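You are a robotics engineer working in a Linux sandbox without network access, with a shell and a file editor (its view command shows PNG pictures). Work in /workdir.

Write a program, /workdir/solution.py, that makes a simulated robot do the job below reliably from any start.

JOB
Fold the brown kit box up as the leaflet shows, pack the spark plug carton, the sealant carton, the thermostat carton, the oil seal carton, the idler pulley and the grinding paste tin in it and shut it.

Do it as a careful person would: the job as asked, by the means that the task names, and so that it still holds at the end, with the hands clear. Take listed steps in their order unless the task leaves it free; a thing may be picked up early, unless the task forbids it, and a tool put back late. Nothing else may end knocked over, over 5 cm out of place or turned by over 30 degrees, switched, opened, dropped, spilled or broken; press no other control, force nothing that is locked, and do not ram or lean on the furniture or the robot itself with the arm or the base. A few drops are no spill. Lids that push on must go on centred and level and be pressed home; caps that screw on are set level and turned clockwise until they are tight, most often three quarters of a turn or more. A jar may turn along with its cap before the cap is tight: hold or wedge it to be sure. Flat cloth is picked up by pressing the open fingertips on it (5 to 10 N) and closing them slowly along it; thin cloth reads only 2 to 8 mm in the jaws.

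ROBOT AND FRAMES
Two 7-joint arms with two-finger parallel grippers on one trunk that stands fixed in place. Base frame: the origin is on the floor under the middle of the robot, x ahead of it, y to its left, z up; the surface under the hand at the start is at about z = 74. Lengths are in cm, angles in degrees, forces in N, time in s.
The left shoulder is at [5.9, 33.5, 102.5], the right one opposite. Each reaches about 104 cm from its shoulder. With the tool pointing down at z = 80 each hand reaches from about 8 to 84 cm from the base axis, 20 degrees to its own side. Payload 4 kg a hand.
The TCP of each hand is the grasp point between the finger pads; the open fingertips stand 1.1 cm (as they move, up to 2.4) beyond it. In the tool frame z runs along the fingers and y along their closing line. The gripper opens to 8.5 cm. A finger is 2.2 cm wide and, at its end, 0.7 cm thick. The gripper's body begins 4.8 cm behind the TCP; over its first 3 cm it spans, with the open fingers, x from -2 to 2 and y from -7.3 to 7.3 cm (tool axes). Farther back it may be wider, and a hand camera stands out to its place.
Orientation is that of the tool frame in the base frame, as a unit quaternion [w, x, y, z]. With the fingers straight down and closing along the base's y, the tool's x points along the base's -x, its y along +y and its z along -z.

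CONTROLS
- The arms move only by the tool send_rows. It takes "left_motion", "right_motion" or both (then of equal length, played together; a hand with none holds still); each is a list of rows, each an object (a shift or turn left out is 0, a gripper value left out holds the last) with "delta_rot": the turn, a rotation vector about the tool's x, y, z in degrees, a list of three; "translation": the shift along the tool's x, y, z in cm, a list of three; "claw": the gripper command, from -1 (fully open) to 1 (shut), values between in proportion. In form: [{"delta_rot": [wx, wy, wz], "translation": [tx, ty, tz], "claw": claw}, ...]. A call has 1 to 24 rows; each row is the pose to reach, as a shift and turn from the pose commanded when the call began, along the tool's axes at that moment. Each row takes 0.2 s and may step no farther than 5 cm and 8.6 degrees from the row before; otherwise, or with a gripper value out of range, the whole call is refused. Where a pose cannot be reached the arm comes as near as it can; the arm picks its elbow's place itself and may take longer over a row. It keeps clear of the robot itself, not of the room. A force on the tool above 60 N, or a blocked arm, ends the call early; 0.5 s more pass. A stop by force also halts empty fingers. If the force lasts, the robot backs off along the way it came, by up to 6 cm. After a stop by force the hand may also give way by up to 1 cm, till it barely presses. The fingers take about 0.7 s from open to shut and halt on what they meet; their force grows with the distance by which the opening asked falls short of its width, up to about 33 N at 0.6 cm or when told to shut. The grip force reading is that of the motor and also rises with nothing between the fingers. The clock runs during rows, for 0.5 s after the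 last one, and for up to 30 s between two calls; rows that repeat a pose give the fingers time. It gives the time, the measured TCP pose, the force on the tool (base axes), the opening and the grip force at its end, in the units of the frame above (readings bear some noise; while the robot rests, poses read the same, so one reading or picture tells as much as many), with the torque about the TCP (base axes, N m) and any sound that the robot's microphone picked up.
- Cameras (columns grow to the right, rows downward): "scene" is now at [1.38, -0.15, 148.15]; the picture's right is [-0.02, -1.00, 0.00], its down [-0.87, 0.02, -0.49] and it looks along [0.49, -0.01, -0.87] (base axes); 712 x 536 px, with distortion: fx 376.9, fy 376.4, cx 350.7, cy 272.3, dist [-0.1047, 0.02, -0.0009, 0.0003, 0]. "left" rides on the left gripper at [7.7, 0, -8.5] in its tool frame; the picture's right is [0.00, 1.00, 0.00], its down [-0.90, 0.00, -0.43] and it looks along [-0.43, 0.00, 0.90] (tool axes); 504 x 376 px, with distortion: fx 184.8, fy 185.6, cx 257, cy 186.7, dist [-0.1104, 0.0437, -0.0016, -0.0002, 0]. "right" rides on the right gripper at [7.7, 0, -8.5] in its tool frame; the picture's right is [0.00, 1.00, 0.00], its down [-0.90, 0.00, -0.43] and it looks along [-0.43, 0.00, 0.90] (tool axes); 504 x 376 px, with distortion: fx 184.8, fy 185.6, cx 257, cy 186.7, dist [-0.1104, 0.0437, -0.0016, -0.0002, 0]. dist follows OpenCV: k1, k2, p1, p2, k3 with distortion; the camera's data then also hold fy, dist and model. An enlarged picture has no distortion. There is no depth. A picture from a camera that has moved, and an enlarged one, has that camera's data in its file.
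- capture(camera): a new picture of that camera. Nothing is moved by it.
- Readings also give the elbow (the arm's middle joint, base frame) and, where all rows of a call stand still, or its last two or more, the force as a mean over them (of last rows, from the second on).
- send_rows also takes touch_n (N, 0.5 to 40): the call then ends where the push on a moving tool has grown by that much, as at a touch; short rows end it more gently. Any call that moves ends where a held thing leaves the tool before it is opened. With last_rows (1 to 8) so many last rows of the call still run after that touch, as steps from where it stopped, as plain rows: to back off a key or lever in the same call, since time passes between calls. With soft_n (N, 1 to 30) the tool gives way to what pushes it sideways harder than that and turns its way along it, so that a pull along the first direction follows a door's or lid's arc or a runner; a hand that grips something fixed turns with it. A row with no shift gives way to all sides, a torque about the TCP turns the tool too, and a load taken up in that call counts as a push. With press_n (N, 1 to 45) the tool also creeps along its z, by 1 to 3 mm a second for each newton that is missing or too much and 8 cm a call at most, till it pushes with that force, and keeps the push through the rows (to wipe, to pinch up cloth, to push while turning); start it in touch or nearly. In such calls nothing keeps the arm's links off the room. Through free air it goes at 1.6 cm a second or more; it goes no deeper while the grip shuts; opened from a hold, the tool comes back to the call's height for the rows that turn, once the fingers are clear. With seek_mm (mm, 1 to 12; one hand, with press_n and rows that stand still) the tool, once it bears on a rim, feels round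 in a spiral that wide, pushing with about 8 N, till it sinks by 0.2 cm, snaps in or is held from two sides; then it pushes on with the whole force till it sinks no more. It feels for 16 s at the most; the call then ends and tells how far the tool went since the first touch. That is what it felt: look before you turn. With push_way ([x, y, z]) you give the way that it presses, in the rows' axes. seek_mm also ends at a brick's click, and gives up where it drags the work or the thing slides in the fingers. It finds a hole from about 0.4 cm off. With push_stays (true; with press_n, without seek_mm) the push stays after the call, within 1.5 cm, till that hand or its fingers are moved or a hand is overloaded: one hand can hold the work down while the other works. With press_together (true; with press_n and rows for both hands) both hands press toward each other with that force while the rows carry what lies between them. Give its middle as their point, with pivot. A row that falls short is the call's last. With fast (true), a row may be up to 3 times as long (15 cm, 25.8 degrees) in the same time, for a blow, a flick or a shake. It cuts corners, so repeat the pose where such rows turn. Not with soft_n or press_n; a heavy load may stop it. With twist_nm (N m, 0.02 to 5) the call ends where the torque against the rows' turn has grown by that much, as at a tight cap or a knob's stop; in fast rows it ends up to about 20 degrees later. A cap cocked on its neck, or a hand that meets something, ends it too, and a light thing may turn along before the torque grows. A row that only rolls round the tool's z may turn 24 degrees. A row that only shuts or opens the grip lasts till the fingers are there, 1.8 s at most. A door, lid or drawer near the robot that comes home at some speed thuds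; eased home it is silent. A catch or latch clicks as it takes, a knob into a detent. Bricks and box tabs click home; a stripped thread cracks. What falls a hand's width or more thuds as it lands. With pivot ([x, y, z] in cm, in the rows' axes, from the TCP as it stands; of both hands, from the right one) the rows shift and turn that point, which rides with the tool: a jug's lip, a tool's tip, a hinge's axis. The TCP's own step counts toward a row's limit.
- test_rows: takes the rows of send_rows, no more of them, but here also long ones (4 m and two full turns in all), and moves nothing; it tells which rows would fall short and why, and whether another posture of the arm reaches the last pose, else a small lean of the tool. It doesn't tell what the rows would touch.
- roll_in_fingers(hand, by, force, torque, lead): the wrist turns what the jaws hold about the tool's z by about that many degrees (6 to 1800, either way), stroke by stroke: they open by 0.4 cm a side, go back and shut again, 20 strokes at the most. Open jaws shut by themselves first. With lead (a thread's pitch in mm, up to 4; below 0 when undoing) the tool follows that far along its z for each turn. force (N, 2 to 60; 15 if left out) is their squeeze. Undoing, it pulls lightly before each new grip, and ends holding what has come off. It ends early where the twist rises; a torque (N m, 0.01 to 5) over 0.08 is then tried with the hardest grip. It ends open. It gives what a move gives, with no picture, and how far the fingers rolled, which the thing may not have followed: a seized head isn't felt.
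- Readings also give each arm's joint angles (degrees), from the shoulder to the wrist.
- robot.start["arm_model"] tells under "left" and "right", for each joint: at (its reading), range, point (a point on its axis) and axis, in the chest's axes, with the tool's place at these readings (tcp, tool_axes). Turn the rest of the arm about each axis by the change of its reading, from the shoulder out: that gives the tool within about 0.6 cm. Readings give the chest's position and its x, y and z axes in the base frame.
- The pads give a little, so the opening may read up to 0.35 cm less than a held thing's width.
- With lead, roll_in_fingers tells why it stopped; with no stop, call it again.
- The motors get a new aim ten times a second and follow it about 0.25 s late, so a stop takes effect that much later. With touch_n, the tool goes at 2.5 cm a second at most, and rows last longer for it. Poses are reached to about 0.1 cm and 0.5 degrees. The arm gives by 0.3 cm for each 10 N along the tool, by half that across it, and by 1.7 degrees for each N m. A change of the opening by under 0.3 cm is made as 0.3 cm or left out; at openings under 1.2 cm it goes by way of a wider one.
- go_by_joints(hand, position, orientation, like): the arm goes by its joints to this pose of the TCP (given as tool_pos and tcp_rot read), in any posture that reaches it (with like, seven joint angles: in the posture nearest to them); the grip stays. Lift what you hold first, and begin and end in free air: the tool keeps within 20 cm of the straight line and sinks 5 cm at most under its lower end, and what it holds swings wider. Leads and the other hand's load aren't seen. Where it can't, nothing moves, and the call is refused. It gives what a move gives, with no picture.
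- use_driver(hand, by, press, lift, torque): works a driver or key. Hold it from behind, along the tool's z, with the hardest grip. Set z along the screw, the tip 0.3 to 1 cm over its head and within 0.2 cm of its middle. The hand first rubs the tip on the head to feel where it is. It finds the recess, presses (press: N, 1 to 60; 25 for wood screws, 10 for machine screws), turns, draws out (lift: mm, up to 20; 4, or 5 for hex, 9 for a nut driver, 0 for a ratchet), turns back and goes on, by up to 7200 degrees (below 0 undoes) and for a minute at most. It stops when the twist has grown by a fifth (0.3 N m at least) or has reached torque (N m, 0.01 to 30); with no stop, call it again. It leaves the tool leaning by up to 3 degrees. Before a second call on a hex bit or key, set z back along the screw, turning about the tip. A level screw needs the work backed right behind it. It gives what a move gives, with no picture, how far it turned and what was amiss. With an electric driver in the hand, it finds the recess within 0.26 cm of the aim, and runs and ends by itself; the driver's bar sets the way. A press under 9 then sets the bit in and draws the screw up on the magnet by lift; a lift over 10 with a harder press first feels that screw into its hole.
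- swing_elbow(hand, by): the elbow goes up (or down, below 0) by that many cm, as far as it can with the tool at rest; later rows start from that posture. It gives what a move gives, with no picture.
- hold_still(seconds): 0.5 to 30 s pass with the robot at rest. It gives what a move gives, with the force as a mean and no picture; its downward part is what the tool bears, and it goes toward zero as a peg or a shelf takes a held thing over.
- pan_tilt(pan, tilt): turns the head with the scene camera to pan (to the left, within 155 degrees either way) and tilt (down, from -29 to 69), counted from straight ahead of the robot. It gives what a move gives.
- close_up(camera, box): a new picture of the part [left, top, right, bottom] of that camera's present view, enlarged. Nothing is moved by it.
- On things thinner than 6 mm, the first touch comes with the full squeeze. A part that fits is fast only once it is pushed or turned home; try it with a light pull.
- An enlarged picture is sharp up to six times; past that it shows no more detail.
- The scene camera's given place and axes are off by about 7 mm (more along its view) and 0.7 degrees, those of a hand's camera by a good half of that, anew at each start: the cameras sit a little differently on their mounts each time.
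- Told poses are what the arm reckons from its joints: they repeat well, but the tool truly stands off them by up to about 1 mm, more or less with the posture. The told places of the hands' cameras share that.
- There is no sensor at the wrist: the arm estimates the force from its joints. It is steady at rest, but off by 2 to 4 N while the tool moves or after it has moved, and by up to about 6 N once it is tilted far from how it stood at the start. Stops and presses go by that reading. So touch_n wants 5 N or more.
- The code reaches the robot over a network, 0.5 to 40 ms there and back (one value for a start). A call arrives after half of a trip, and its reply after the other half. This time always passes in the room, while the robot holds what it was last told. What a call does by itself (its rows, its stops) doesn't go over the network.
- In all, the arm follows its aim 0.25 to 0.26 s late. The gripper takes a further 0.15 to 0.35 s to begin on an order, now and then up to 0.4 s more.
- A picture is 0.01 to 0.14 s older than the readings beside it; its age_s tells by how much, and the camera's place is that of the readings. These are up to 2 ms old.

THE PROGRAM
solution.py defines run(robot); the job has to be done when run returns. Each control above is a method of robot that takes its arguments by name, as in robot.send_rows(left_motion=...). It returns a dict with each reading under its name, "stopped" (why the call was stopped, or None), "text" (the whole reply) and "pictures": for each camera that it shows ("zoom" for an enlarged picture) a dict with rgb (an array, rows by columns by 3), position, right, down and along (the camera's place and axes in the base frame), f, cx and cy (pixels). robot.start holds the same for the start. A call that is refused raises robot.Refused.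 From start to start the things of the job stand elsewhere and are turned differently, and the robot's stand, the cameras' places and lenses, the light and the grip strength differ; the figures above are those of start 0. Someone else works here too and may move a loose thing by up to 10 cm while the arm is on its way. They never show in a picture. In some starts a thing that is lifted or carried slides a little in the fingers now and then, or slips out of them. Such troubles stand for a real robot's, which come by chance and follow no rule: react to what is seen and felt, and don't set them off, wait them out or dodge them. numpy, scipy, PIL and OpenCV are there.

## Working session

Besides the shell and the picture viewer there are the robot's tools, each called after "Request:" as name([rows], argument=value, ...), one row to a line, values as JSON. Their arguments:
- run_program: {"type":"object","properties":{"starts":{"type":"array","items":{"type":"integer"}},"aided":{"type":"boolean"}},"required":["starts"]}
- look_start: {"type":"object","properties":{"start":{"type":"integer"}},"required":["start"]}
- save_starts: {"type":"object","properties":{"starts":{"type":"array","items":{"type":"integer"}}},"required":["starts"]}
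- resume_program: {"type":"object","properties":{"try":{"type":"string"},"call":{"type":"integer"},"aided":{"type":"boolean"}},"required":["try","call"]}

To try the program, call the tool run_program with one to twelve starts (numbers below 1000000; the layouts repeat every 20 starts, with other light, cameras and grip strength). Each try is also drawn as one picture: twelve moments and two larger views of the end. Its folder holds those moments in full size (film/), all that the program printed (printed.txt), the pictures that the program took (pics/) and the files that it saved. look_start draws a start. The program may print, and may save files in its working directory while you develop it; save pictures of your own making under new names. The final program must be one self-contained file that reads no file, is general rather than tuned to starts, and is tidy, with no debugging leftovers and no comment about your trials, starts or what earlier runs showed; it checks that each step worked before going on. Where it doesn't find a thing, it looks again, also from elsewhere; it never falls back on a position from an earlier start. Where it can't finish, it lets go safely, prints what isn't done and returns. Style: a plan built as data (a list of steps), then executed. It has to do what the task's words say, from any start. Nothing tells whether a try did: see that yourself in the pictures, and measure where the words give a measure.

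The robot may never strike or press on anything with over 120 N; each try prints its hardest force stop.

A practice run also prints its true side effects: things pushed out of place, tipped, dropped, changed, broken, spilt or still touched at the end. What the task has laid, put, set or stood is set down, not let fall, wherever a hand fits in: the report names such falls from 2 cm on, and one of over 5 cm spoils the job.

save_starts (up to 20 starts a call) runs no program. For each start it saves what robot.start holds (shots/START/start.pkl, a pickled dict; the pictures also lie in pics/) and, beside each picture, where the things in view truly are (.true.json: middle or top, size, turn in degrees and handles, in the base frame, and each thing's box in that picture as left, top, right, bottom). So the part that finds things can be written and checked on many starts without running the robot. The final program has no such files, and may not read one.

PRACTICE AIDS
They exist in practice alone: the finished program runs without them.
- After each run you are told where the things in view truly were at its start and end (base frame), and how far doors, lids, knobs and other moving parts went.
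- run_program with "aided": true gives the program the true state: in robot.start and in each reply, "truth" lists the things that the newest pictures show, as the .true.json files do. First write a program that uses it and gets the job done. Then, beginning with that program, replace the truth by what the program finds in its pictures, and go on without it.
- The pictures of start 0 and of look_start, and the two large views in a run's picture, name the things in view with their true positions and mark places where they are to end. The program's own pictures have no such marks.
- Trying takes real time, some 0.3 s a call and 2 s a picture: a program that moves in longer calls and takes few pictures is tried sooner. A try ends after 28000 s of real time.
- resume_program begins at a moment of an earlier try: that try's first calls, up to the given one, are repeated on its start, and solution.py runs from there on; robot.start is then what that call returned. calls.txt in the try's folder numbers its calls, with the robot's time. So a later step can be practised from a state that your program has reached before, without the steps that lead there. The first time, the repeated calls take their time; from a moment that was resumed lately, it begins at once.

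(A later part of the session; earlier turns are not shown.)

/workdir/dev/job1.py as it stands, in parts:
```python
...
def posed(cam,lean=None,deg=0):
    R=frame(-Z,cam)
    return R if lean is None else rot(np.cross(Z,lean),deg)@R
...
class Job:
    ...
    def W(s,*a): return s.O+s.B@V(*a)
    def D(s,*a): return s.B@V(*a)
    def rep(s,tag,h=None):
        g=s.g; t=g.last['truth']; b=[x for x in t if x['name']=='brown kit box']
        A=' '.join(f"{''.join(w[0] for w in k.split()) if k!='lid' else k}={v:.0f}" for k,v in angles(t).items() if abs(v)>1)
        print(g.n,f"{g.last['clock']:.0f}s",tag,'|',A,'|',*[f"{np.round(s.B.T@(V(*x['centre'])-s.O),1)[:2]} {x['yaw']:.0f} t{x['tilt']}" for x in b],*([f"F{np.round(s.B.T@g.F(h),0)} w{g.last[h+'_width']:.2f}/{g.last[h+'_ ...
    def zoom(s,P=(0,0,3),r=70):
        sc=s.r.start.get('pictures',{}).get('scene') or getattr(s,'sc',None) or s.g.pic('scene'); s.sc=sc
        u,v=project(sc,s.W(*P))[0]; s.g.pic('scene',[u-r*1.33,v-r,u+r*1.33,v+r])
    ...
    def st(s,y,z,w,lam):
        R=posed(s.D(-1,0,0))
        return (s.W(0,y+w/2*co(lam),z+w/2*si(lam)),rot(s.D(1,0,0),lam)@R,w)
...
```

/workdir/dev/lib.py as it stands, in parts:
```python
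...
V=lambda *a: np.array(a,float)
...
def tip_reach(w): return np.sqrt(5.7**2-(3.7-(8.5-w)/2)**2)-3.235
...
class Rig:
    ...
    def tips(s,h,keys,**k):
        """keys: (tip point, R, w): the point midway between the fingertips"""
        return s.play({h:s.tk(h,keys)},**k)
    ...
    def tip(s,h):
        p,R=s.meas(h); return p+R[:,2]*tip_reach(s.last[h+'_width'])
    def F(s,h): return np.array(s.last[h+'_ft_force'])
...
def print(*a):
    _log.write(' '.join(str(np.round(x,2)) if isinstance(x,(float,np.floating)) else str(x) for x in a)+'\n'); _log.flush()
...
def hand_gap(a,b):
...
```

```bash
cd /workdir/dev; cat job1.py; echo ------; cat e10.py; echo ------; cat e12.py; echo -----; cat mk.sh log.sh show.py
```

```text
co=lambda a:np.cos(np.radians(a)); si=lambda a:np.sin(np.radians(a))
def posed(cam,lean=None,deg=0):
    R=frame(-Z,cam)
    return R if lean is None else rot(np.cross(Z,lean),deg)@R
SCENE=dict(position=V(1.38,-0.15,148.15),right=unit(V(-0.02,-1,0)),down=unit(V(-0.87,0.02,-0.49)),along=unit(V(0.49,-0.01,-0.87)),f=377,cx=351,cy=272)
class Job:
    def __init__(s,robot):
        s.g=Rig(robot); s.r=robot; s.O=None; s.fit()
    def fit(s):
        t=s.g.last['truth']; O,B=truth_box(t)
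        for x in t:
            if 'axis' in x:
                a=np.array(x['axis'])
                if abs(a[2])<0.01:
                    y=np.degrees(np.arctan2(a[1],a[0])); y0=np.degrees(np.arctan2(B[1,0],B[0,0])); y=y0+(y-y0+45)%90-45
                    if abs(y-y0)<1: B=rot(Z,(y+y0)/2); break
        s.O,s.B=O,B
    def W(s,*a): return s.O+s.B@V(*a)
    def D(s,*a): return s.B@V(*a)
    def rep(s,tag,h=None):
        g=s.g; t=g.last['truth']; b=[x for x in t if x['name']=='brown kit box']
        A=' '.join(f"{''.join(w[0] for w in k.split()) if k!='lid' else k}={v:.0f}" for k,v in angles(t).items() if abs(v)>1)
        print(g.n,f"{g.last['clock']:.0f}s",tag,'|',A,'|',*[f"{np.round(s.B.T@(V(*x['centre'])-s.O),1)[:2]} {x['yaw']:.0f} t{x['tilt']}" for x in b],*([f"F{np.round(s.B.T@g.F(h),0)} w{g.last[h+'_width']:.2f}/{g.last[h+'_grip_force']:.0f} tip{np.round(s.B.T@(g.tip(h)-s.O),1)}"] if h else []))
    def zoom(s,P=(0,0,3),r=70):
        sc=s.r.start.get('pictures',{}).get('scene') or getattr(s,'sc',None) or s.g.pic('scene'); s.sc=sc
        u,v=project(sc,s.W(*P))[0]; s.g.pic('scene',[u-r*1.33,v-r,u+r*1.33,v+r])
    def side(s,h): return s.D(0,1 if h=='left' else -1,0)
    def both(s,keys,**k):
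        g=s.g; n=max(len(v) for v in keys.values())
        return g.play({h:g.tk(h,v+[v[-1]]*(n-len(v))) for h,v in keys.items()},**k)
    def lifted(s,h,z=9):
        p,R=s.g.cmd[h]; t=p+R[:,2]*tip_reach(s.g.w[h]); return (V(t[0],t[1],max(t[2],74+z)),R,None)
    def setup(s,h,first,hx,hy,lean=25,w=0):
        """worker h goes above its first key, the other hand presses the card down"""
        o='left' if h=='right' else 'right'; R=posed(s.side(o),s.side(o),lean); P=s.W(hx,hy,0)
        def route(h,key,mid):
            a=s.lifted(h); b=(V(key[0][0],key[0][1],83),key[1],key[2]); d=s.side(h)
            out=lambda k:(k[0]+d*max(0,7-(k[0]-mid)@d),k[1],k[2])
            return [a,out(a),out(b),b]
        if np.linalg.norm(s.g.tip(o)-P)<1.2: return s.both({h:route(h,first,P-s.side(o)*4)+[first]})
        mid=(P+first[0])/2
        s.both({h:route(h,first,mid)+[first],o:route(o,(P,R,w),mid)+[(P+Z*1.5,R,w),(P+Z*0.3,R,w),(P-Z*1.0,R,w)]})
    def lift(s,h,hx,hy,out,L,holder,push=1.6,t0=8,cam=None,top=44):
        g=s.g; u=s.D(*out,0); ax=np.cross(u,Z); H=s.W(hx,hy,0)
        R0=posed(s.side(h) if cam is None else cam); R=rot(ax,t0)@R0
        at=lambda r,z,R=R0:(H+u*r+Z*z,R,0)
        s.setup(h,at(L+1.6,1.5,R),*holder)
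        g.tips(h,[at(L+1.6,0.3,R),at(L+1.6,-0.6,R),at(L+0.66,-0.6,R),at(L+0.66-push/2,-0.6,R),at(L+0.66-push,-0.6,R)]+[at(L*co(a)+0.66-push,L*si(a),R) for a in (0,3,7,*np.linspace(12,top,7),top,top,top)]); s.rep('up',h)
        k=[at(L+0.8,3.5),at(L+2.2,1.4),at(L+2,0.1),at(L+1,0.1)]+[at(L*co(a)+1.25-push-0.005*(a-15),0.1+L*(si(a)-si(15))) for a in (15,20,27,35,45,58)]
        g.tips(h,k); s.rep('arc',h)
        return at
    def fold(s,h,hx,hy,out,L,goal,holder,name,wait=3.0,cam=None):
        g=s.g; at=s.lift(h,hx,hy,out,L,holder,cam=cam); r=L-1.05
        over=lambda a:at(r*co(a)+0.15*si(a)+0.66,min(r-0.8,0.15+r*si(a)-0.15*co(a)))
        g.tips(h,[over(a) for a in np.linspace(95,goal,8)]+[over(goal)]*int(wait/0.2)); s.rep('over',h)
        g.tips(h,[over(a) for a in np.linspace(goal,95,4)[1:]]+[at(2.2,L+1.5)]); s.rep('rest',h)
    def ear(s,h,sx,sy,holder,wait=3.0):
        g=s.g; R=posed(s.side(h),s.side(h),25)
        at=lambda a,b,w=4.2,z=2.0:(s.W(sx*(10.65+a+w/2),sy*(7.82+b),z),R,w)
        s.setup(h,at(6,1.5,0),*holder)
        path=[(5,2.8),(4,3.8),(2.7,4.9),(1.4,5.4),(0.2,5.4),(-1,5,4.2,1.8),(-1.9,4.2,4.2,1.8),(-2.6,3.2),(-3.1,1.85,4.2,2.3),(-3.1,0.6,4.2,2.5),(-3.1,-0.6,3.7,2.3),(-2.8,-1.7,3.1),(-2.1,-2.7,2.4),(-1.7,-3.1,1.85)]
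        g.tips(h,[at(*p) for p in path]+[at(*path[-1])]*int(wait/0.2)); s.rep('ear over',h)
        g.tips(h,[at(-3,-2.2),at(-3.2,-1.5),at(-3.2,1),at(-3.2,3),at(-3.2,5,4.2,8)]); s.rep('ear rest',h)
    def st(s,y,z,w,lam):
        R=posed(s.D(-1,0,0))
        return (s.W(0,y+w/2*co(lam),z+w/2*si(lam)),rot(s.D(1,0,0),lam)@R,w)
    def front(s,h='right'):
        g=s.g; R=posed(s.D(-1,0,0)); at=s.lift(h,0,-13.8,(0,-1),5.35,(0,3.5),cam=s.D(-1,0,0),top=50)
        def gr(a,lam,w,d=3.0,y=0): return (s.W(0,y-8.15-5.97*co(a)+d*si(lam),0.2+5.97*si(a)+d*co(lam)),rot(s.D(-1,0,0),lam)@R,w)
        g.tips(h,[at(0.5,3.6),at(-1.5,3.4),at(-3,2.6),at(-3,2.6),at(-3,2.6),at(-1,3.6),at(1.5,6.5),gr(0,0,6,7,-1),gr(0,0,6,7,-1),gr(0,0,6,3,-1)]); s.rep('stand',h)
        g.tips(h,[gr(0,0,0)]*5+[gr(a,a*0.2,0) for a in(6,14,24,36,48,60,72,84,84,84,84,84)]); s.rep('up',h)
        g.tips(h,[gr(84,17,4)]*3+[gr(70,14,4,5),gr(60,10,4,7.5),(s.W(0,-18.5,12),R,4),s.st(-19,6,5,58),s.st(-17,3.5,5,58)]); s.rep('back',h)
    def span(s,ya,za,yb,zb): return s.st(ya,za,float(np.hypot(yb-ya,zb-za)),np.degrees(np.arctan2(zb-za,yb-ya)))
    def roll(s,h='right'):
        g=s.g; y=-8.3
        g.tips(h,[s.st(*k) for k in((-12,3.7,5,58),(-10,4.3,5,58),(y,4.5,5,58))]+[s.span(y,4.5,-4.4,8.7)]*2); s.rep('near',h)
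        P=[(4.3,-4.1,7.7),(3.6,-3.85,6.25),(3.0,-4.15,4.8),(2.5,-4.85,3.5),(2.1,-5.8,2.5),(1.8,-6.55,1.9),(1.5,-7.2,1.5),(1.4,-7.9,1.4),(1.4,-7.9,1.4),(1.4,-7.9,1.4)]
        for ks in(P[:4],P[4:6],P[6:]):
            g.tips(h,[s.span(y,*k) for k in ks]); s.rep(ks[-1],h)
            if 'click' in g.last['text']: print(g.last['text'][-400:])
            if abs(g.F(h)[2])>30: break
        s.zoom((0,-8,4))
        g.tips(h,[s.st(-9.3,1.5,3,0)]*4+[s.st(-9.3,9,3,0),(s.W(0,-22,14),posed(s.D(-1,0,0)),3)]); s.rep('off',h); s.zoom((0,-8,4))
------
def run(robot):
    j=Job(robot); g=j.g; h='right'
    for sx in(-1,1):
        j.fold(h,sx*10.65,0,(sx,0),5.35,182,(-6*sx,1),'',wait=3.6); j.fit()
    j.ear('right',1,-1,(0,4),wait=2); j.ear('right',-1,-1,(0,4),wait=2); j.fit()
    if angles(g.last['truth'])['left front ear']<70: return
    j.front(); j.fit(); j.roll()
------
def run(robot):
    j=Job(robot); g=j.g; g.w['right']=5; j.roll()
-----
#!/bin/bash
cd /workdir/dev; cat lib.py "$@" > ../solution.py; python3 -m py_compile ../solution.py
#!/bin/bash
d=$(ls -d /workdir/runs/* | tail -${1:-1}); for x in $d; do echo $x; cat $(find $x -name log.txt) | cut -c1-${2:-260}; done
import sys,glob,cv2,numpy as np,os
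# show.py [run] pattern/indices... : tile pictures of a run
a=sys.argv[1:]
d=sorted(glob.glob('/workdir/runs/*'))[-1]
if a and a[0].startswith('r'): d=glob.glob(f'/workdir/runs/{a[0][1:]}*')[0]; a=a[1:]
cols=3; wd=480
while a and a[0][0] in 'cw':
    if a[0][0]=='c': cols=int(a[0][1:])
    else: wd=int(a[0][1:])
    a=a[1:]
fs=[f for f in sorted(glob.glob(d+'/pics/*.png'),key=lambda f:int(os.path.basename(f).split('_')[0])) if not os.path.basename(f).startswith('000') and (a or 'scene' not in f)]
if a:
    sel=[]
    for x in a:
        if ':' in x:
            lo,hi=x.split(':'); sel+=[f for f in fs if int(lo)<=int(os.path.basename(f).split('_')[0])<=int(hi)]
        else: sel+=[f for f in fs if int(os.path.basename(f).split('_')[0])==int(x)]
    fs=sel
ims=[]
for f in fs:
    i=cv2.imread(f); i=cv2.resize(i,(wd,wd*3//4),interpolation=cv2.INTER_AREA); i=cv2.convertScaleAbs(i,alpha=min(1.8,230/np.percentile(i,97)))
    cv2.putText(i,os.path.basename(f)[:-4],(4,16),0,0.55,(0,255,255),2); ims.append(i)
while len(ims)%cols: ims.append(0*ims[0])
cv2.imwrite('/workdir/pics/t.png',np.vstack([np.hstack(ims[i:i+cols]) for i in range(0,len(ims),cols)]))
print(d,len(fs))
```

```bash
cd /workdir; dev/log.sh; ls runs | tail -5; ls runs/041_start8 runs/041_start8/*/ | head -60; cat runs/041_start8/calls.txt | tail -20
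```

```text
/workdir/runs/041_start8
2 28s up | ls=45 | [ 0.7 -0. ] -12 t0 F[-9.  0.  1.] w0.00/26 tip[-14.2  -0.    3.8]
3 31s arc | ls=68 | [ 0.7 -0. ] -12 t0 F[-7. -1.  3.] w0.00/27 tip[-13.2  -0.1   3.3]
  GAP 1.6 row 7 of 26
5 37s over | ls=161 lbe=-77 lfe=-77 | [ 0.7 -0. ] -12 t0 F[-7. -4. 23.] w0.00/26 tip[-7.1  0.   1.3]
6 38s rest | ls=91 lfe=-41 lbe=-41 | [ 0.7 -0. ] -12 t0 F[-2. -1. -1.] w0.00/26 tip[-12.9  -0.1   6.9]
8 46s up | rs=50 ls=91 lbe=-41 lfe=-41 | [-0.4 -0.2] -12 t0 F[ 7. -5.  2.] w0.00/27 tip[14.2 -0.4  4.1]
9 50s arc | rs=76 ls=91 lbe=-41 lfe=-41 | [-0.4 -0.2] -13 t0 F[4. 1. 0.] w0.00/26 tip[13.  -0.   3.4]
  GAP 1.6 row 7 of 26
11 56s over | rs=160 ls=91 rbe=-76 rfe=-76 lbe=-41 lfe=-41 | [-0.4 -0.2] -13 t0 F[ 2. -3. 18.] w0.00/27 tip[ 7.2 -0.1  1.5]
12 58s rest | ls=91 rs=90 lbe=-41 rbe=-39 rfe=-39 lfe=-41 | [-0.4 -0.2] -13 t0 F[ 0. -1. -1.] w0.00/26 tip[12.9 -0.1  6.8]
15 67s ear over | rfe=157 rs=91 ls=91 lbe=-41 rbe=-39 | [0.1 0. ] -13 t0 F[ 1. -2. -3.] w1.92/2 tip[ 9.9 -4.8  2. ]
16 69s ear rest | rfe=87 ls=91 rs=89 lbe=-41 rbe=-39 | [ 0.1 -0.1] -13 t0 F[-1.  0. -1.] w4.22/0 tip[  9.6 -13.    8. ]
19 79s ear over | lfe=158 ls=88 rs=89 lbe=-41 rbe=-39 | [ 0.1 -0.1] -13 t0 F[-0. -2. -1.] w1.92/0 tip[-9.8 -4.8  2. ]
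20 81s ear rest | lfe=87 rs=89 ls=86 rbe=-39 lbe=-41 | [ 0.1 -0.1] -13 t0 F[-1. -2. -0.] w4.19/0 tip[ -9.5 -13.    8.1]
22 89s up | iw=36 wt=21 rs=89 ls=86 rfe=87 lfe=87 | [0.1 0.2] -13 t0 F[ -1. -12.   8.] w0.00/27 tip[  0.2 -17.1   4.5]
23 91s arc | iw=53 wt=21 fw=2 rs=89 ls=86 rfe=87 lfe=87 | [0.1 0.2] -13 t0 F[-1. -6.  1.] w0.00/27 tip[  0.2 -16.4   3.4]
24 94s stand | iw=63 wt=8 fw=1 rfe=87 lfe=87 rs=89 ls=86 | [0.1 0.2] -13 t0 F[ 1. -1.  2.] w6.05/0 tip[  0.  -15.2   3.3]
25 98s up | iw=25 wt=5 fw=77 rfe=89 lfe=88 rs=88 ls=86 | [0.1 0.2] -13 t1 F[ 0. -4. -5.] w0.32/28 tip[ 0.1 -8.2  9.1]
26 102s back | iw=50 wt=8 fw=38 rs=88 ls=86 rfe=87 lfe=87 | [0.1 0.2] -13 t0 F[-1.  0.  1.] w4.99/0 tip[  0.1 -15.7   5.7]
27 104s near | iw=62 wt=8 fw=86 rfe=89 lfe=89 rs=88 ls=86 | [0. 0.] -13 t0 F[-1. -3. -1.] w5.79/2 tip[ 0.1 -6.6  6.6]
28 106s (2.5, -4.85, 3.5) | wt=15 iw=115 fw=87 rfe=89 lfe=89 rs=88 ls=86 | [0. 0.] -13 t0 F[-2. -4.  4.] w3.58/4 tip[ 0.1 -6.7  3.2]
29 106s (1.8, -6.55, 1.9) | wt=28 iw=128 fw=90 rfe=90 lfe=90 ls=87 rs=88 | [0. 0.] -13 t0 F[-2. -1. 11.] w2.05/9 tip[ 0.1 -7.3  2.7]
30 108s (1.4, -7.9, 1.4) | wt=48 iw=125 fw=90 rfe=90 lfe=90 ls=87 rs=88 | [ 0.  -0.1] -13 t0 F[-2.  2. 12.] w1.25/17 tip[ 0.1 -7.7  2.2]
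33 110s off | ls=88 rs=89 rbe=-39 lbe=-41 fw=50 iw=69 lfe=87 | [ 0.1 -0.1] -13 t0 F[-1.  2. -1.] w3.01/0 tip[  0.1 -22.   14.2]
037_start8
038_start8
039_start8
040_start8
041_start8
runs/041_start8:
calls.txt
film
film.png
log.txt
pics
printed.txt
solution.py

runs/041_start8/film/:
00_0s.png
01_21s.png
02_28s.png
03_42s.png
04_50s.png
05_61s.png
06_67s.png
07_79s.png
08_85s.png
09_98s.png
10_104s.png
11_110s.png

runs/041_start8/pics/:
048_scene.json
048_scene.png
049_zoom.json
049_zoom.png
051_zoom.json
051_zoom.png
17 67.3 s send_rows
18 69.1 s send_rows
19 72.6 s send_rows
20 76.0 s send_rows
21 78.9 s send_rows
22 80.7 s send_rows
23 84.6 s send_rows
24 88.7 s send_rows
25 91.2 s send_rows
26 93.8 s send_rows
27 97.7 s send_rows
28 101.8 s send_rows
29 103.7 s send_rows
30 105.5 s send_rows
31 106.4 s send_rows
32 107.8 s send_rows
33 107.9 s capture
34 107.9 s close_up
35 110.4 s send_rows
36 110.5 s close_up
```

View /workdir/start0/pics/000_scene.png

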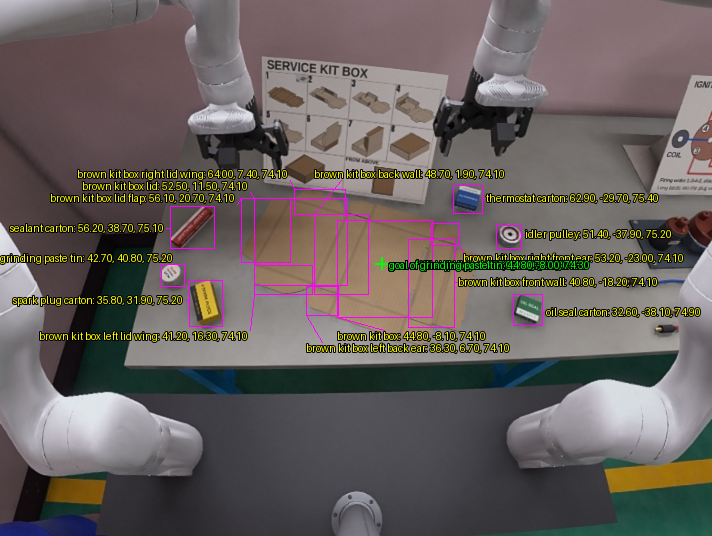

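```bash
cd /workdir; python3 dev/show.py c2 w700; cat dev/fake.py; cat shots/8/pics/000_scene.true.json | head -c 6000
```

```text
/workdir/runs/041_start8 2
# dry run of solution.py on a robot that only follows its rows
import sys,pickle,json,runpy,os,numpy as np
from scipy.spatial.transform import Rotation as Rot
n=int(sys.argv[1]) if len(sys.argv)>1 else 8
class Fake:
    class Refused(Exception): pass
    def __init__(s):
        s.start=pickle.load(open(f'/workdir/shots/{n}/start.pkl','rb'))
        t=json.load(open(f'/workdir/shots/{n}/pics/000_scene.true.json')); s.start['truth']=t if isinstance(t,list) else t['things']
        s.s=dict(s.start)
    def out(s): return dict(s.s)
    def go_by_joints(s,hand,position,orientation,like): s.s[hand+'_tool_pos']=position; s.s[hand+'_tcp_rot']=orientation; s.s['clock']+=11; return s.out()
    def send_rows(s,**k):
        for h in('left','right'):
            if h+'_motion' in k:
                rows=k[h+'_motion']; assert 1<=len(rows)<=24
                pt,pr=np.zeros(3),Rot.identity()
                for r in rows:
                    t=np.array(r.get('translation',[0,0,0]));q=Rot.from_rotvec(np.radians(r.get('delta_rot',[0,0,0])))
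                    m=3 if k.get('fast') else 1
                    assert np.linalg.norm(t-pt)<=5*m and np.degrees((pr.inv()*q).magnitude())<=8.6*m,(t,pt); pt,pr=t,q
                    if 'claw' in r: s.s[h+'_width']=(1-r['claw'])*4.25
                q=s.s[h+'_tcp_rot']; R=Rot.from_quat([*q[1:],q[0]])
                s.s[h+'_tool_pos']=(np.array(s.s[h+'_tool_pos'])+R.apply(pt)).tolist(); x=(R*pr).as_quat(); s.s[h+'_tcp_rot']=[x[3],*x[:3]]
        s.s['clock']+=0.5+0.2*len(rows); return s.out()
    def capture(s,camera): return s.out()
    def close_up(s,camera,box): r=s.out(); r['pictures']={'zoom':s.start['pictures'][camera]}; return r
    def hold_still(s,seconds): s.s['clock']+=seconds; return s.out()
os.makedirs('/tmp/fake',exist_ok=True); os.chdir('/tmp/fake')
try: runpy.run_path('/workdir/solution.py')['run'](Fake())
finally: print(''.join(l[:110].rstrip('\n')+'\n' for l in open('log.txt') if 'GAP' in l or len(sys.argv)>2 or True))
{"time_s": 0.0, "things": [{"name": "brown kit box", "centre": [57.3, -7.8, 74.1], "size": [21.3, 16.3, 0.3], "yaw": -12.0, "tilt": 0, "foot_top_z": [74.0, 74.3], "box": [336, 294, 414, 374]}, {"name": "spark plug carton", "centre": [50.3, 32.0, 75.2], "size": [8.8, 4.6, 2.4], "yaw": -80.0, "tilt": 0, "foot_top_z": [74.0, 76.4], "box": [190, 338, 232, 366]}, {"name": "brown kit box inside", "top": [57.3, -7.6, 74.3], "size": [18.6, 12.6], "yaw": -12.0}, {"name": "sealant carton", "centre": [82.1, 26.1, 75.1], "size": [11.8, 2.8, 2.2], "yaw": 116.0, "tilt": 0, "foot_top_z": [74.0, 76.2], "box": [236, 247, 278, 270]}, {"name": "thermostat carton", "centre": [42.3, -30.4, 75.4], "size": [5.4, 5.4, 2.8], "yaw": -28.0, "tilt": 0, "foot_top_z": [74.0, 76.8], "box": [467, 363, 498, 399]}, {"name": "oil seal carton", "centre": [47.0, -42.9, 74.9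], "size": [4.8, 4.8, 1.8], "yaw": 136.0, "tilt": 0, "foot_top_z": [74.0, 75.8], "box": [514, 348, 544, 377]}, {"name": "idler pulley", "centre": [72.9, -37.5, 75.2], "size": [5.2, 5.2, 2.4], "yaw": 147.0, "tilt": 0, "foot_top_z": [74.0, 76.4], "box": [471, 272, 491, 291]}, {"name": "grinding paste tin", "centre": [60.2, 37.0, 75.2], "size": [4.6, 4.4, 2.5], "yaw": -136.0, "tilt": 0, "foot_top_z": [74.0, 76.5], "box": [191, 308, 211, 328]}, {"name": "brown kit box inner wall", "centre": [53.8, -24.1, 74.1], "handles": [[53.4, -25.9, 74.1]], "moves": "turns", "axis": [-0.98, 0.21, 0.0], "pivot": [54.3, -21.6, 74.1], "now": -0.0, "shut_open": [90.0, 0.0], "box": [432, 307, 457, 380]}, {"name": "brown kit box wall top", "centre": [54.4, -21.3, 74.1], "moves": "turns", "axis": [-0.98, 0.21, 0.0], "pivot": [54.5, -20.9, 74.1], "now": -0.0, "shut_open": [90.0, 0.0], "box": [429, 307, 437, 377]}, {"name": "brown kit box front wall", "centre": [55.0, -18.4, 74.1], "moves": "turns", "axis": [-0.98, 0.21, 0.0], "pivot": [55.6, -15.7, 74.1], "now": -0.0, "shut_open": [90.0, 0.0], "box": [406, 303, 435, 378]}, {"name": "brown kit box right front ear", "centre": [68.1, -21.1, 74.1], "handles": [[67.2, -23.2, 74.1]], "moves": "turns", "axis": [-0.98, 0.21, 0.0], "pivot": [68.7, -18.2, 74.1], "now": -0.0, "shut_open": [90.0, 0.0], "box": [413, 289, 436, 306]}, {"name": "brown kit box left lid wing", "centre": [49.8, 15.8, 74.1], "handles": [[48.5, 17.4, 74.1]], "moves": "turns", "axis": [0.21, 0.98, 0.0], "pivot": [51.8, 15.0, 74.1], "now": 0.0, "shut_open": [90.0, 0.0], "box": [256, 344, 312, 367]}, {"name": "brown kit box left front ear", "centre": [42.0, -15.5, 74.1], "handles": [[42.6, -17.9, 74.1]], "moves": "turns", "axis": [-0.98, 0.21, 0.0], "pivot": [42.6, -12.6, 74.1], "now":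 -0.0, "shut_open": [90.0, 0.0], "box": [402, 374, 431, 397]}, {"name": "brown kit box lid", "centre": [61.7, 12.9, 74.1], "moves": "turns", "axis": [0.98, -0.21, 0.0], "pivot": [60.1, 5.4, 74.1], "now": 0.0, "shut_open": [90.0, 0.0], "box": [254, 282, 334, 356]}, {"name": "brown kit box lid flap", "centre": [63.8, 22.5, 74.1], "handles": [[64.1, 24.0, 74.1]], "moves": "turns", "axis": [0.98, -0.21, 0.0], "pivot": [63.3, 20.4, 74.1], "now": 0.0, "shut_open": [90.0, 0.0], "box": [239, 284, 280, 342]}]}
```

View /workdir/pics/t.png

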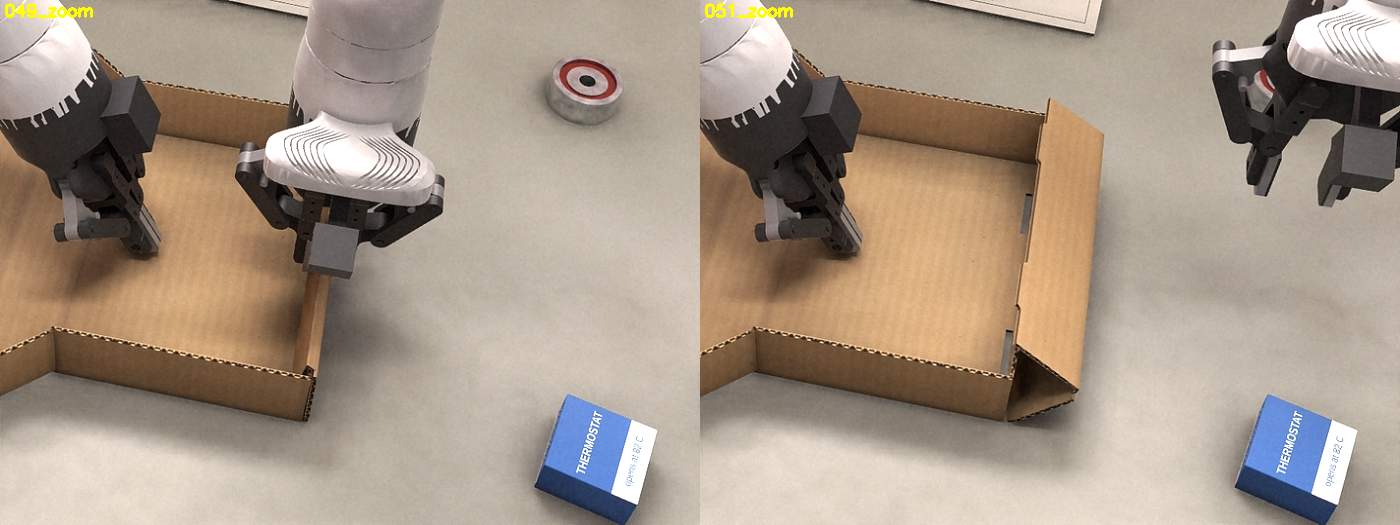

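```bash
cd /workdir/dev; cat > e14.py <<'E'
def run(robot):
    j=Job(robot); g=j.g; h='right'; g.w['right']=0.4; R=posed(j.D(-1,0,0))
    def go(keys,tag):
        g.tips(h,keys); j.rep(tag,h)
        t=g.last['text']
        if 'click' in t.lower() or 'sound' in t.lower(): print(t[-300:])
    at=lambda y,z,w:(j.W(0,y,z),R,w)
    go([at(-7.85,2.0,0)]*6,'sq')
    go([at(-7.85,1.6,0)]*3,'d1')
    go([at(-7.85,1.1,0)]*3,'d2')
    go([at(-7.85,0.6,0)]*3,'d3')
    j.zoom((0,-8,4))
    go([at(-7.85,1.5,3)]*4,'open')
    go([at(-7.85,9,3),(j.W(0,-22,14),R,3)],'off'); j.zoom((0,-8,4))
E
./mk.sh job1.py e14.py
```

```text
(no output)
```

Request:
resume_program(try="041_start8", call=32, aided=true)

```text
start 8: the program ran to its end; ended at 117 s after 9 calls; force stops 0; side effects: kit box is still touched; picture: runs/042_start8/film.png
truly, at the start (base frame, cm): brown kit box middle [57.3, -7.8, 74.1], turned -12.0 degrees; spark plug carton middle [50.3, 32.0, 75.2], turned -80.0 degrees; brown kit box inside top [57.3, -7.6, 74.3], turned -12.0 degrees; sealant carton middle [82.1, 26.1, 75.1], turned 116.0 degrees; thermostat carton middle [42.3, -30.4, 75.4], turned -28.0 degrees; oil seal carton middle [47.0, -42.9, 74.9], turned 136.0 degrees; idler pulley middle [72.9, -37.5, 75.2], turned 147.0 degrees; grinding paste tin middle [60.2, 37.0, 75.2], turned -136.0 degrees; brown kit box inner wall middle [53.8, -24.1, 74.1], turned to -0.0 degrees (shut 90.0, open 0.0); brown kit box wall top middle [54.4, -21.3, 74.1], turned to -0.0 degrees (shut 90.0, open 0.0); brown kit box front wall middle [55.0, -18.4, 74.1], turned to -0.0 degrees (shut 90.0, open 0.0); brown kit box right front ear middle [68.1, -21.1, 74.1], turned to -0.0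 degrees (shut 90.0, open 0.0); brown kit box left lid wing middle [49.8, 15.8, 74.1], turned to 0.0 degrees (shut 90.0, open 0.0); brown kit box left front ear middle [42.0, -15.5, 74.1], turned to -0.0 degrees (shut 90.0, open 0.0); brown kit box lid middle [61.7, 12.9, 74.1], turned to 0.0 degrees (shut 90.0, open 0.0); brown kit box lid flap middle [63.8, 22.5, 74.1], turned to 0.0 degrees (shut 90.0, open 0.0)
truly, at the end (base frame, cm): brown kit box middle [57.9, -8.1, 74.1], turned -13.0 degrees; spark plug carton middle [50.3, 32.0, 75.2], turned -80.0 degrees; brown kit box inside top [57.9, -8.0, 74.3], turned -13.0 degrees; sealant carton middle [82.1, 26.1, 75.1], turned 116.0 degrees; thermostat carton middle [42.3, -30.4, 75.4], turned -28.0 degrees; oil seal carton middle [47.0, -42.9, 74.9], turned 136.0 degrees; idler pulley middle [72.9, -37.5, 75.2], turned 147.0 degrees; grinding paste tin middle [60.2, 37.0, 75.2], turned -136.0 degrees; brown kit box back wall middle [60.3, 2.4, 74.2], turned to 0.2 degrees (shut 90.0, open 0.0); brown kit box left side middle [47.4, -5.7, 76.8], turned to 88.0 degrees (shut 90.0, open 0.0); brown kit box right side middle [68.3, -10.6, 76.8], turned to 88.7 degrees (shut 90.0, open 0.0); brown kit box left back ear middle [47.8, 4.5, 76.7], turned to -40.9 degrees (shut 90.0, open 0.0); brown kit box right back ear middle [72.4, -1.2, 76.7], turned to -39.0 degrees (shut 90.0, open 0.0); brown kit box inner wall middle [55.8, -17.1, 80.2], turned to 69.7 degrees (shut 90.0, open 0.0); brown kit box front wall middle [55.6, -17.7, 76.2], turned to 51.6 degrees (shut 90.0, open 0.0); brown kit box left front ear middle [48.4, -14.1, 76.9], turned to 87.4 degrees (shut 90.0, open 0.0)
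truly, parts that move: brown kit box inner wall turns from 90 (shut) to 0 (open) degrees: -0 at the start, -0 to 127.6 on the way, 69.7 at the end; brown kit box wall top turns from 90 (shut) to 0 (open) degrees: -0 at the start, -0 to 60.3 on the way, 52.2 at the end; brown kit box front wall turns from 90 (shut) to 0 (open) degrees: -0 at the start, -0.1 to 90.5 on the way, 51.6 at the end; brown kit box right front ear turns from 90 (shut) to 0 (open) degrees: -0 at the start, -75.6 to 157.2 on the way, 89.6 at the end; brown kit box left lid wing turns from 90 (shut) to 0 (open) degrees: 0 at the start, 0 to 0 on the way, 0 at the end; brown kit box left front ear turns from 90 (shut) to 0 (open) degrees: -0 at the start, -77.4 to 158.2 on the way, 87.4 at the end; brown kit box lid turns from 90 (shut) to 0 (open) degrees: 0 at the start, -0.1 to 0 on the way, -0.1 at the end; brown kit box lid flap turns from 90 (shut) to 0 (open) degrees: 0 at the start, 0 to 0 on the way, 0 at the end
```

```bash
cd /workdir; dev/log.sh; python3 dev/show.py c2 w600
```

```text
/workdir/runs/042_start8
1 110s sq | wt=58 iw=121 fw=90 rfe=90 lfe=90 ls=88 rs=89 | [0. 0.] -13 t0 F[-1.  3. 10.] w0.93/31 tip[ 0.1 -7.7  2.1]
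2 111s d1 | wt=59 iw=120 fw=90 rfe=90 lfe=90 ls=88 rs=89 | [0. 0.] -13 t0 F[-3.  1. 17.] w0.93/30 tip[ 0.1 -7.7  2. ]
3 112s d2 | wt=60 iw=120 fw=90 rfe=90 lfe=90 ls=88 rs=89 | [0. 0.] -13 t0 F[-5. -1. 27.] w0.93/30 tip[ 0.1 -7.7  2. ]
4 113s d3 | wt=60 iw=119 fw=90 rfe=90 lfe=90 ls=88 rs=89 | [0.1 0. ] -13 t0 F[-6. -3. 36.] w0.93/31 tip[ 0.1 -7.7  2. ]
7 114s open | fw=90 iw=118 wt=52 lfe=90 rfe=90 ls=88 rs=89 | [0.1 0. ] -13 t0 F[-3.  1. -2.] w3.04/1 tip[-0.2 -8.1  0.7]
8 117s off | ls=88 rs=89 lbe=-41 rbe=-39 iw=70 fw=52 lfe=87 | [0.1 0. ] -13 t0 F[ 0. -0. -1.] w3.01/0 tip[ -0.  -22.4  13.3]
/workdir/runs/042_start8 2
```

```bash
cd /workdir/dev; cat > /tmp/g.py <<'E'
import os; os.chdir('/tmp')
exec(open('/workdir/dev/lib.py').read()); exec(open('/workdir/dev/job1.py').read())
import builtins
def key(p,R,w): return (p-R[:,2]*tip_reach(w),R,w)
for xr in(0,-3,-5):
  for xl in(5,7,8.5):
    a=key(V(xr,-7.8,2),posed(-X),1)
    out=[]
    for lean in(0,10,20,30):
        b=key(V(xl,-7.8,5.7),posed(Y,Y,lean),0); out.append(hand_gap(a,b))
    for lean in(0,10,20,30):
        b=key(V(xl,-7.8,5.7),posed(Y,X+Y,lean),0); out.append(hand_gap(a,b))
    for lean in(0,10,20,30):
        b=key(V(xl,-7.8,5.7),posed(X,Y,lean),0); out.append(hand_gap(a,b))
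    builtins.print(xr,xl,np.round(out,1))
E
python3 /tmp/g.py
```

```text
0 5 [0.2 0.1 0.1 0.2 0.2 0.2 0.1 0.2 0.2 0.1 0.1 0.2]
0 7 [0.2 0.2 0.2 0.3 0.2 0.2 0.4 0.5 0.1 0.1 0.2 0.3]
0 8.5 [0.3 0.2 0.2 0.5 0.3 0.2 0.4 0.6 0.2 0.2 0.4 0.8]
-3 5 [0.2 0.2 0.3 0.3 0.2 0.2 0.6 0.5 0.3 0.1 0.2 0.4]
-3 7 [0.4 0.3 0.3 0.5 0.4 0.5 0.7 1.8 0.2 0.4 0.7 1.1]
-3 8.5 [0.4 0.5 0.6 0.8 0.4 0.8 2.  3.2 0.2 0.4 0.7 1.1]
-5 5 [0.4 0.3 0.3 0.5 0.4 0.5 0.7 1.8 0.2 0.4 0.7 1.1]
-5 7 [0.2 0.3 0.4 0.7 0.2 1.2 2.4 3.7 0.4 0.5 0.8 1.1]
-5 8.5 [1.6 1.6 1.7 1.7 1.6 2.7 3.9 5.1 1.9 1.9 2.  2.2]
```

```bash
cd /workdir; ls runs/042_start8/pics; python3 - <<'E'
import cv2,glob,numpy as np
f=sorted(glob.glob('/workdir/runs/042_start8/pics/*zoom.png'))
a=[cv2.imread(x) for x in f]; print(a[0].shape)
h,w=a[0].shape[:2]
o=np.hstack([cv2.resize(x[int(h*.15):int(h*.85),int(w*.3):int(w*.7)],None,fx=2,fy=2,interpolation=cv2.INTER_CUBIC) for x in a]); cv2.imwrite('/workdir/pics/t.png',o)
E
```

```text
054_scene.json
054_scene.png
055_zoom.json
055_zoom.png
058_zoom.json
058_zoom.png
(539, 712, 3)
```

View /workdir/pics/t.png

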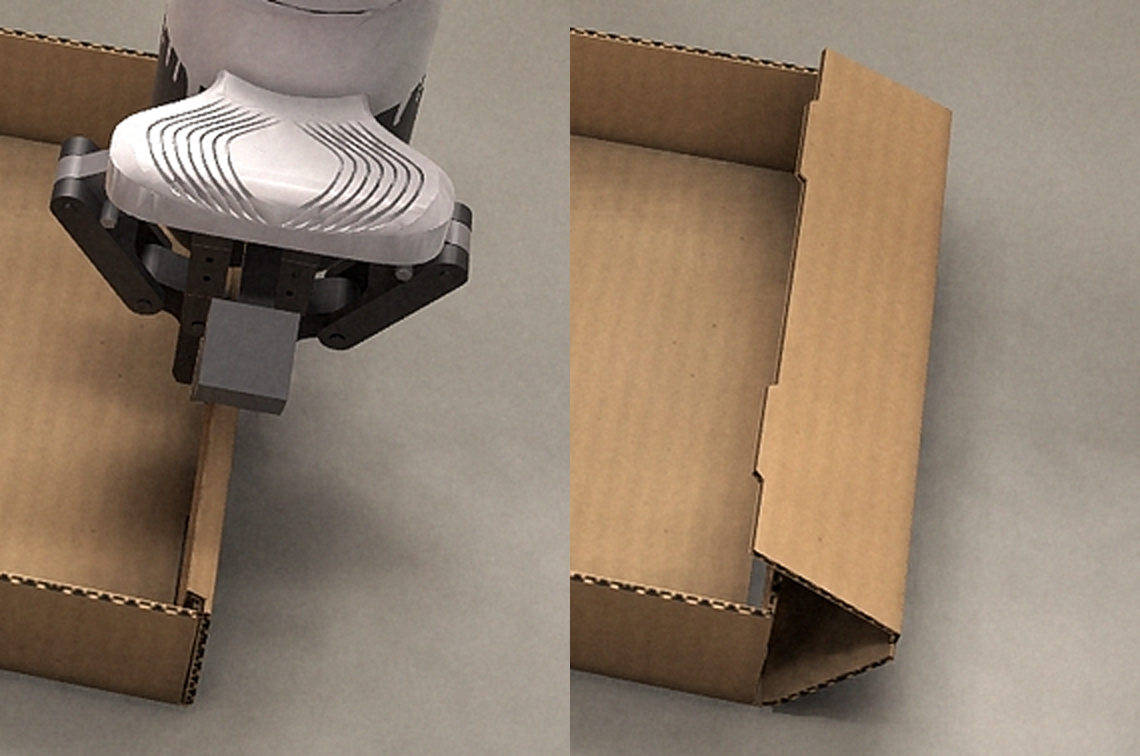

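```bash
cd /workdir/dev; cat > e14.py <<'E'
def run(robot):
    j=s=Job(robot); g=j.g; h='right'; g.w['right']=5; R=posed(j.D(-1,0,0)); y=-8.3
    def go(keys,tag):
        g.tips(h,keys); j.rep(tag,h)
        t=g.last['text']
        if 'click' in t.lower() or 'sound' in t.lower(): print(t[-300:])
    go([s.st(*k) for k in((-12,3.7,5,58),(-10,4.3,5,58),(y,4.5,5,58))],'near')
    go([s.st(y,4.5,w,58) for w in(4.5,4,3.5,3,2.6,2.6)],'close')
    for z,w,lam in((4.3,2.2,45),(4.0,2.0,30),(3.7,1.8,15),(3.3,1.6,0),(2.4,1.6,0),(1.5,1.6,0),(0.6,1.6,0)):
        go([s.st(y,z,w,lam)]*2,(z,w,lam))
        if g.F(h)[2]>45: break
    j.zoom((0,-8,4))
    p,R=g.cmd[h]; t=j.B.T@(g.tip(h)-j.O)
    go([(j.W(0,-7.85,t[2]-0.8),R,0)]*6,'sq')
    go([(j.W(0,-7.85,t[2]),R,3)]*4,'open')
    go([(j.W(0,-7.85,9),R,3),(j.W(0,-22,14),R,3)],'off'); j.zoom((0,-8,4))
E
./mk.sh job1.py e14.py
```

```text
(no output)
```

Request:
resume_program(try="041_start8", call=28, aided=true)

```text
start 8: the program ran to its end; ended at 119 s after 15 calls; force stops 0; side effects: kit box is still touched; picture: runs/043_start8/film.png
truly, at the start (base frame, cm): brown kit box middle [57.3, -7.8, 74.1], turned -12.0 degrees; spark plug carton middle [50.3, 32.0, 75.2], turned -80.0 degrees; brown kit box inside top [57.3, -7.6, 74.3], turned -12.0 degrees; sealant carton middle [82.1, 26.1, 75.1], turned 116.0 degrees; thermostat carton middle [42.3, -30.4, 75.4], turned -28.0 degrees; oil seal carton middle [47.0, -42.9, 74.9], turned 136.0 degrees; idler pulley middle [72.9, -37.5, 75.2], turned 147.0 degrees; grinding paste tin middle [60.2, 37.0, 75.2], turned -136.0 degrees; brown kit box inner wall middle [53.8, -24.1, 74.1], turned to -0.0 degrees (shut 90.0, open 0.0); brown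 kit box wall top middle [54.4, -21.3, 74.1], turned to -0.0 degrees (shut 90.0, open 0.0); brown kit box front wall middle [55.0, -18.4, 74.1], turned to -0.0 degrees (shut 90.0, open 0.0); brown kit box right front ear middle [68.1, -21.1, 74.1], turned to -0.0 degrees (shut 90.0, open 0.0); brown kit box left lid wing middle [49.8, 15.8, 74.1], turned to 0.0 degrees (shut 90.0, open 0.0); brown kit box left front ear middle [42.0, -15.5, 74.1], turned to -0.0 degrees (shut 90.0, open 0.0); brown kit box lid middle [61.7, 12.9, 74.1], turned to 0.0 degrees (shut 90.0, open 0.0); brown kit box lid flap middle [63.8, 22.5, 74.1], turned to 0.0 degrees (shut 90.0, open 0.0)
truly, at the end (base frame, cm): brown kit box middle [57.5, -9.0, 74.1], turned -14.0 degrees; spark plug carton middle [50.3, 32.0, 75.2], turned -80.0 degrees; brown kit box inside top [57.5, -8.8, 74.3], turned -14.0 degrees; sealant carton middle [82.1, 26.1, 75.1], turned 116.0 degrees; thermostat carton middle [42.3, -30.4, 75.4], turned -28.0 degrees; oil seal carton middle [47.0, -42.9, 74.9], turned 136.0 degrees; idler pulley middle [72.9, -37.5, 75.2], turned 147.0 degrees; grinding paste tin middle [60.2, 37.0, 75.2], turned -136.0 degrees; brown kit box back wall middle [60.0, 1.5, 74.1], turned to 0.0 degrees (shut 90.0, open 0.0); brown kit box right side middle [67.8, -11.5, 76.8], turned to 90.2 degrees (shut 90.0, open 0.0); brown kit box left side middle [47.1, -6.5, 76.8], turned to 90.2 degrees (shut 90.0, open 0.0); brown kit box right back ear middle [72.0, -2.1, 76.8], turned to -39.0 degrees (shut 90.0, open 0.0); brown kit box left back ear middle [47.6, 3.7, 76.8], turned to -40.9 degrees (shut 90.0, open 0.0); brown kit box wall top middle [54.8, -20.2, 78.7], turned to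 27.0 degrees (shut 90.0, open 0.0); brown kit box lid middle [62.4, 11.5, 74.2], turned to -0.0 degrees (shut 90.0, open 0.0); brown kit box inner wall middle [55.3, -18.0, 80.2], turned to 72.9 degrees (shut 90.0, open 0.0)
truly, parts that move: brown kit box inner wall turns from 90 (shut) to 0 (open) degrees: -0 at the start, -0 to 127.2 on the way, 72.9 at the end; brown kit box wall top turns from 90 (shut) to 0 (open) degrees: -0 at the start, -0 to 57.8 on the way, 27 at the end; brown kit box front wall turns from 90 (shut) to 0 (open) degrees: -0 at the start, -0.1 to 90.5 on the way, 89.3 at the end; brown kit box right front ear turns from 90 (shut) to 0 (open) degrees: -0 at the start, -75.6 to 157.2 on the way, 89.6 at the end; brown kit box left lid wing turns from 90 (shut) to 0 (open) degrees: 0 at the start, 0 to 0 on the way, 0 at the end; brown kit box left front ear turns from 90 (shut) to 0 (open) degrees: -0 at the start, -77.4 to 158.2 on the way, 89.5 at the end; brown kit box lid turns from 90 (shut) to 0 (open) degrees: 0 at the start, -0.1 to 0 on the way, -0 at the end; brown kit box lid flap turns from 90 (shut) to 0 (open) degrees: 0 at the start, 0 to 0 on the way, 0 at the end
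```

```bash
cd /workdir; dev/log.sh; python3 dev/show.py c2 w600
```

```text
/workdir/runs/043_start8
1 103s near | wt=8 iw=62 fw=87 rfe=89 lfe=89 rs=88 ls=86 | [0. 0.] -13 t0 F[-0. -5.  0.] w5.06/1 tip[ 0.1 -7.1  6.6]
2 105s close | wt=8 iw=63 fw=88 lfe=89 rfe=89 rs=88 ls=86 | [0. 0.] -13 t0 F[-1. -2.  1.] w2.59/0 tip[ 0.  -7.7  5.6]
  stopped 3 stopped in row 3 (right hand): the held thing left the tool; the commanded pose is now the measured one
3 106s (4.3, 2.2, 45) | wt=12 iw=84 fw=88 lfe=89 rfe=90 ls=86 rs=88 | [0. 0.] -13 t0 F[-1. -4.  2.] w2.24/1 tip[-0.  -7.6  5.3]
4 108s (4.0, 2.0, 30) | wt=16 iw=107 fw=90 lfe=90 rfe=90 ls=86 rs=88 | [0. 0.] -13 t0 F[-0. -2.  7.] w1.98/2 tip[ 0.  -7.4  4.7]
5 109s (3.7, 1.8, 15) | wt=16 iw=124 fw=90 lfe=90 rfe=90 ls=86 rs=88 | [0. 0.] -13 t0 F[-2. -2.  7.] w1.82/3 tip[ 0.1 -7.4  4.3]
6 110s (3.3, 1.6, 0) | wt=23 iw=127 fw=90 rfe=90 lfe=90 ls=87 rs=88 | [0. 0.] -13 t0 F[-5. -2. 11.] w1.73/7 tip[ 0.1 -7.4  3.9]
7 112s (2.4, 1.6, 0) | wt=29 iw=127 fw=90 rfe=90 lfe=90 ls=87 rs=88 | [ 0.  -0.1] -13 t0 F[-3. -2. 13.] w1.82/7 tip[ 0.2 -7.4  3.2]
8 113s (1.5, 1.6, 0) | wt=36 iw=126 fw=90 rfe=90 lfe=90 ls=87 rs=88 | [ 0.  -0.1] -13 t0 F[-1. -2. 13.] w1.82/9 tip[ 0.3 -7.4  2.3]
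9 114s (0.6, 1.6, 0) | iw=124 fw=90 wt=43 rfe=90 lfe=90 ls=87 rs=88 | [0.1 0. ] -13 t0 F[-1. -1.  9.] w1.76/6 tip[ 0.3 -7.4  1.2]
12 116s sq | iw=122 fw=90 wt=58 rfe=90 lfe=90 ls=88 rs=88 | [0.1 0. ] -13 t0 F[-0.  1.  6.] w0.93/30 tip[ 0.3 -7.8  0.8]
13 117s open | iw=116 fw=89 wt=44 rfe=90 lfe=90 rs=88 ls=88 | [-0.1 -0.5] -14 t0 F[-2.  2. -0.] w3.04/1 tip[ 0.1 -7.8  1.2]
14 119s off | rs=90 ls=90 rbe=-39 lbe=-41 wt=27 iw=73 | [-0.1 -1. ] -14 t0 F[0. 0. 2.] w3.01/0 tip[ -0.  -21.9  13.9]
/workdir/runs/043_start8 2
```

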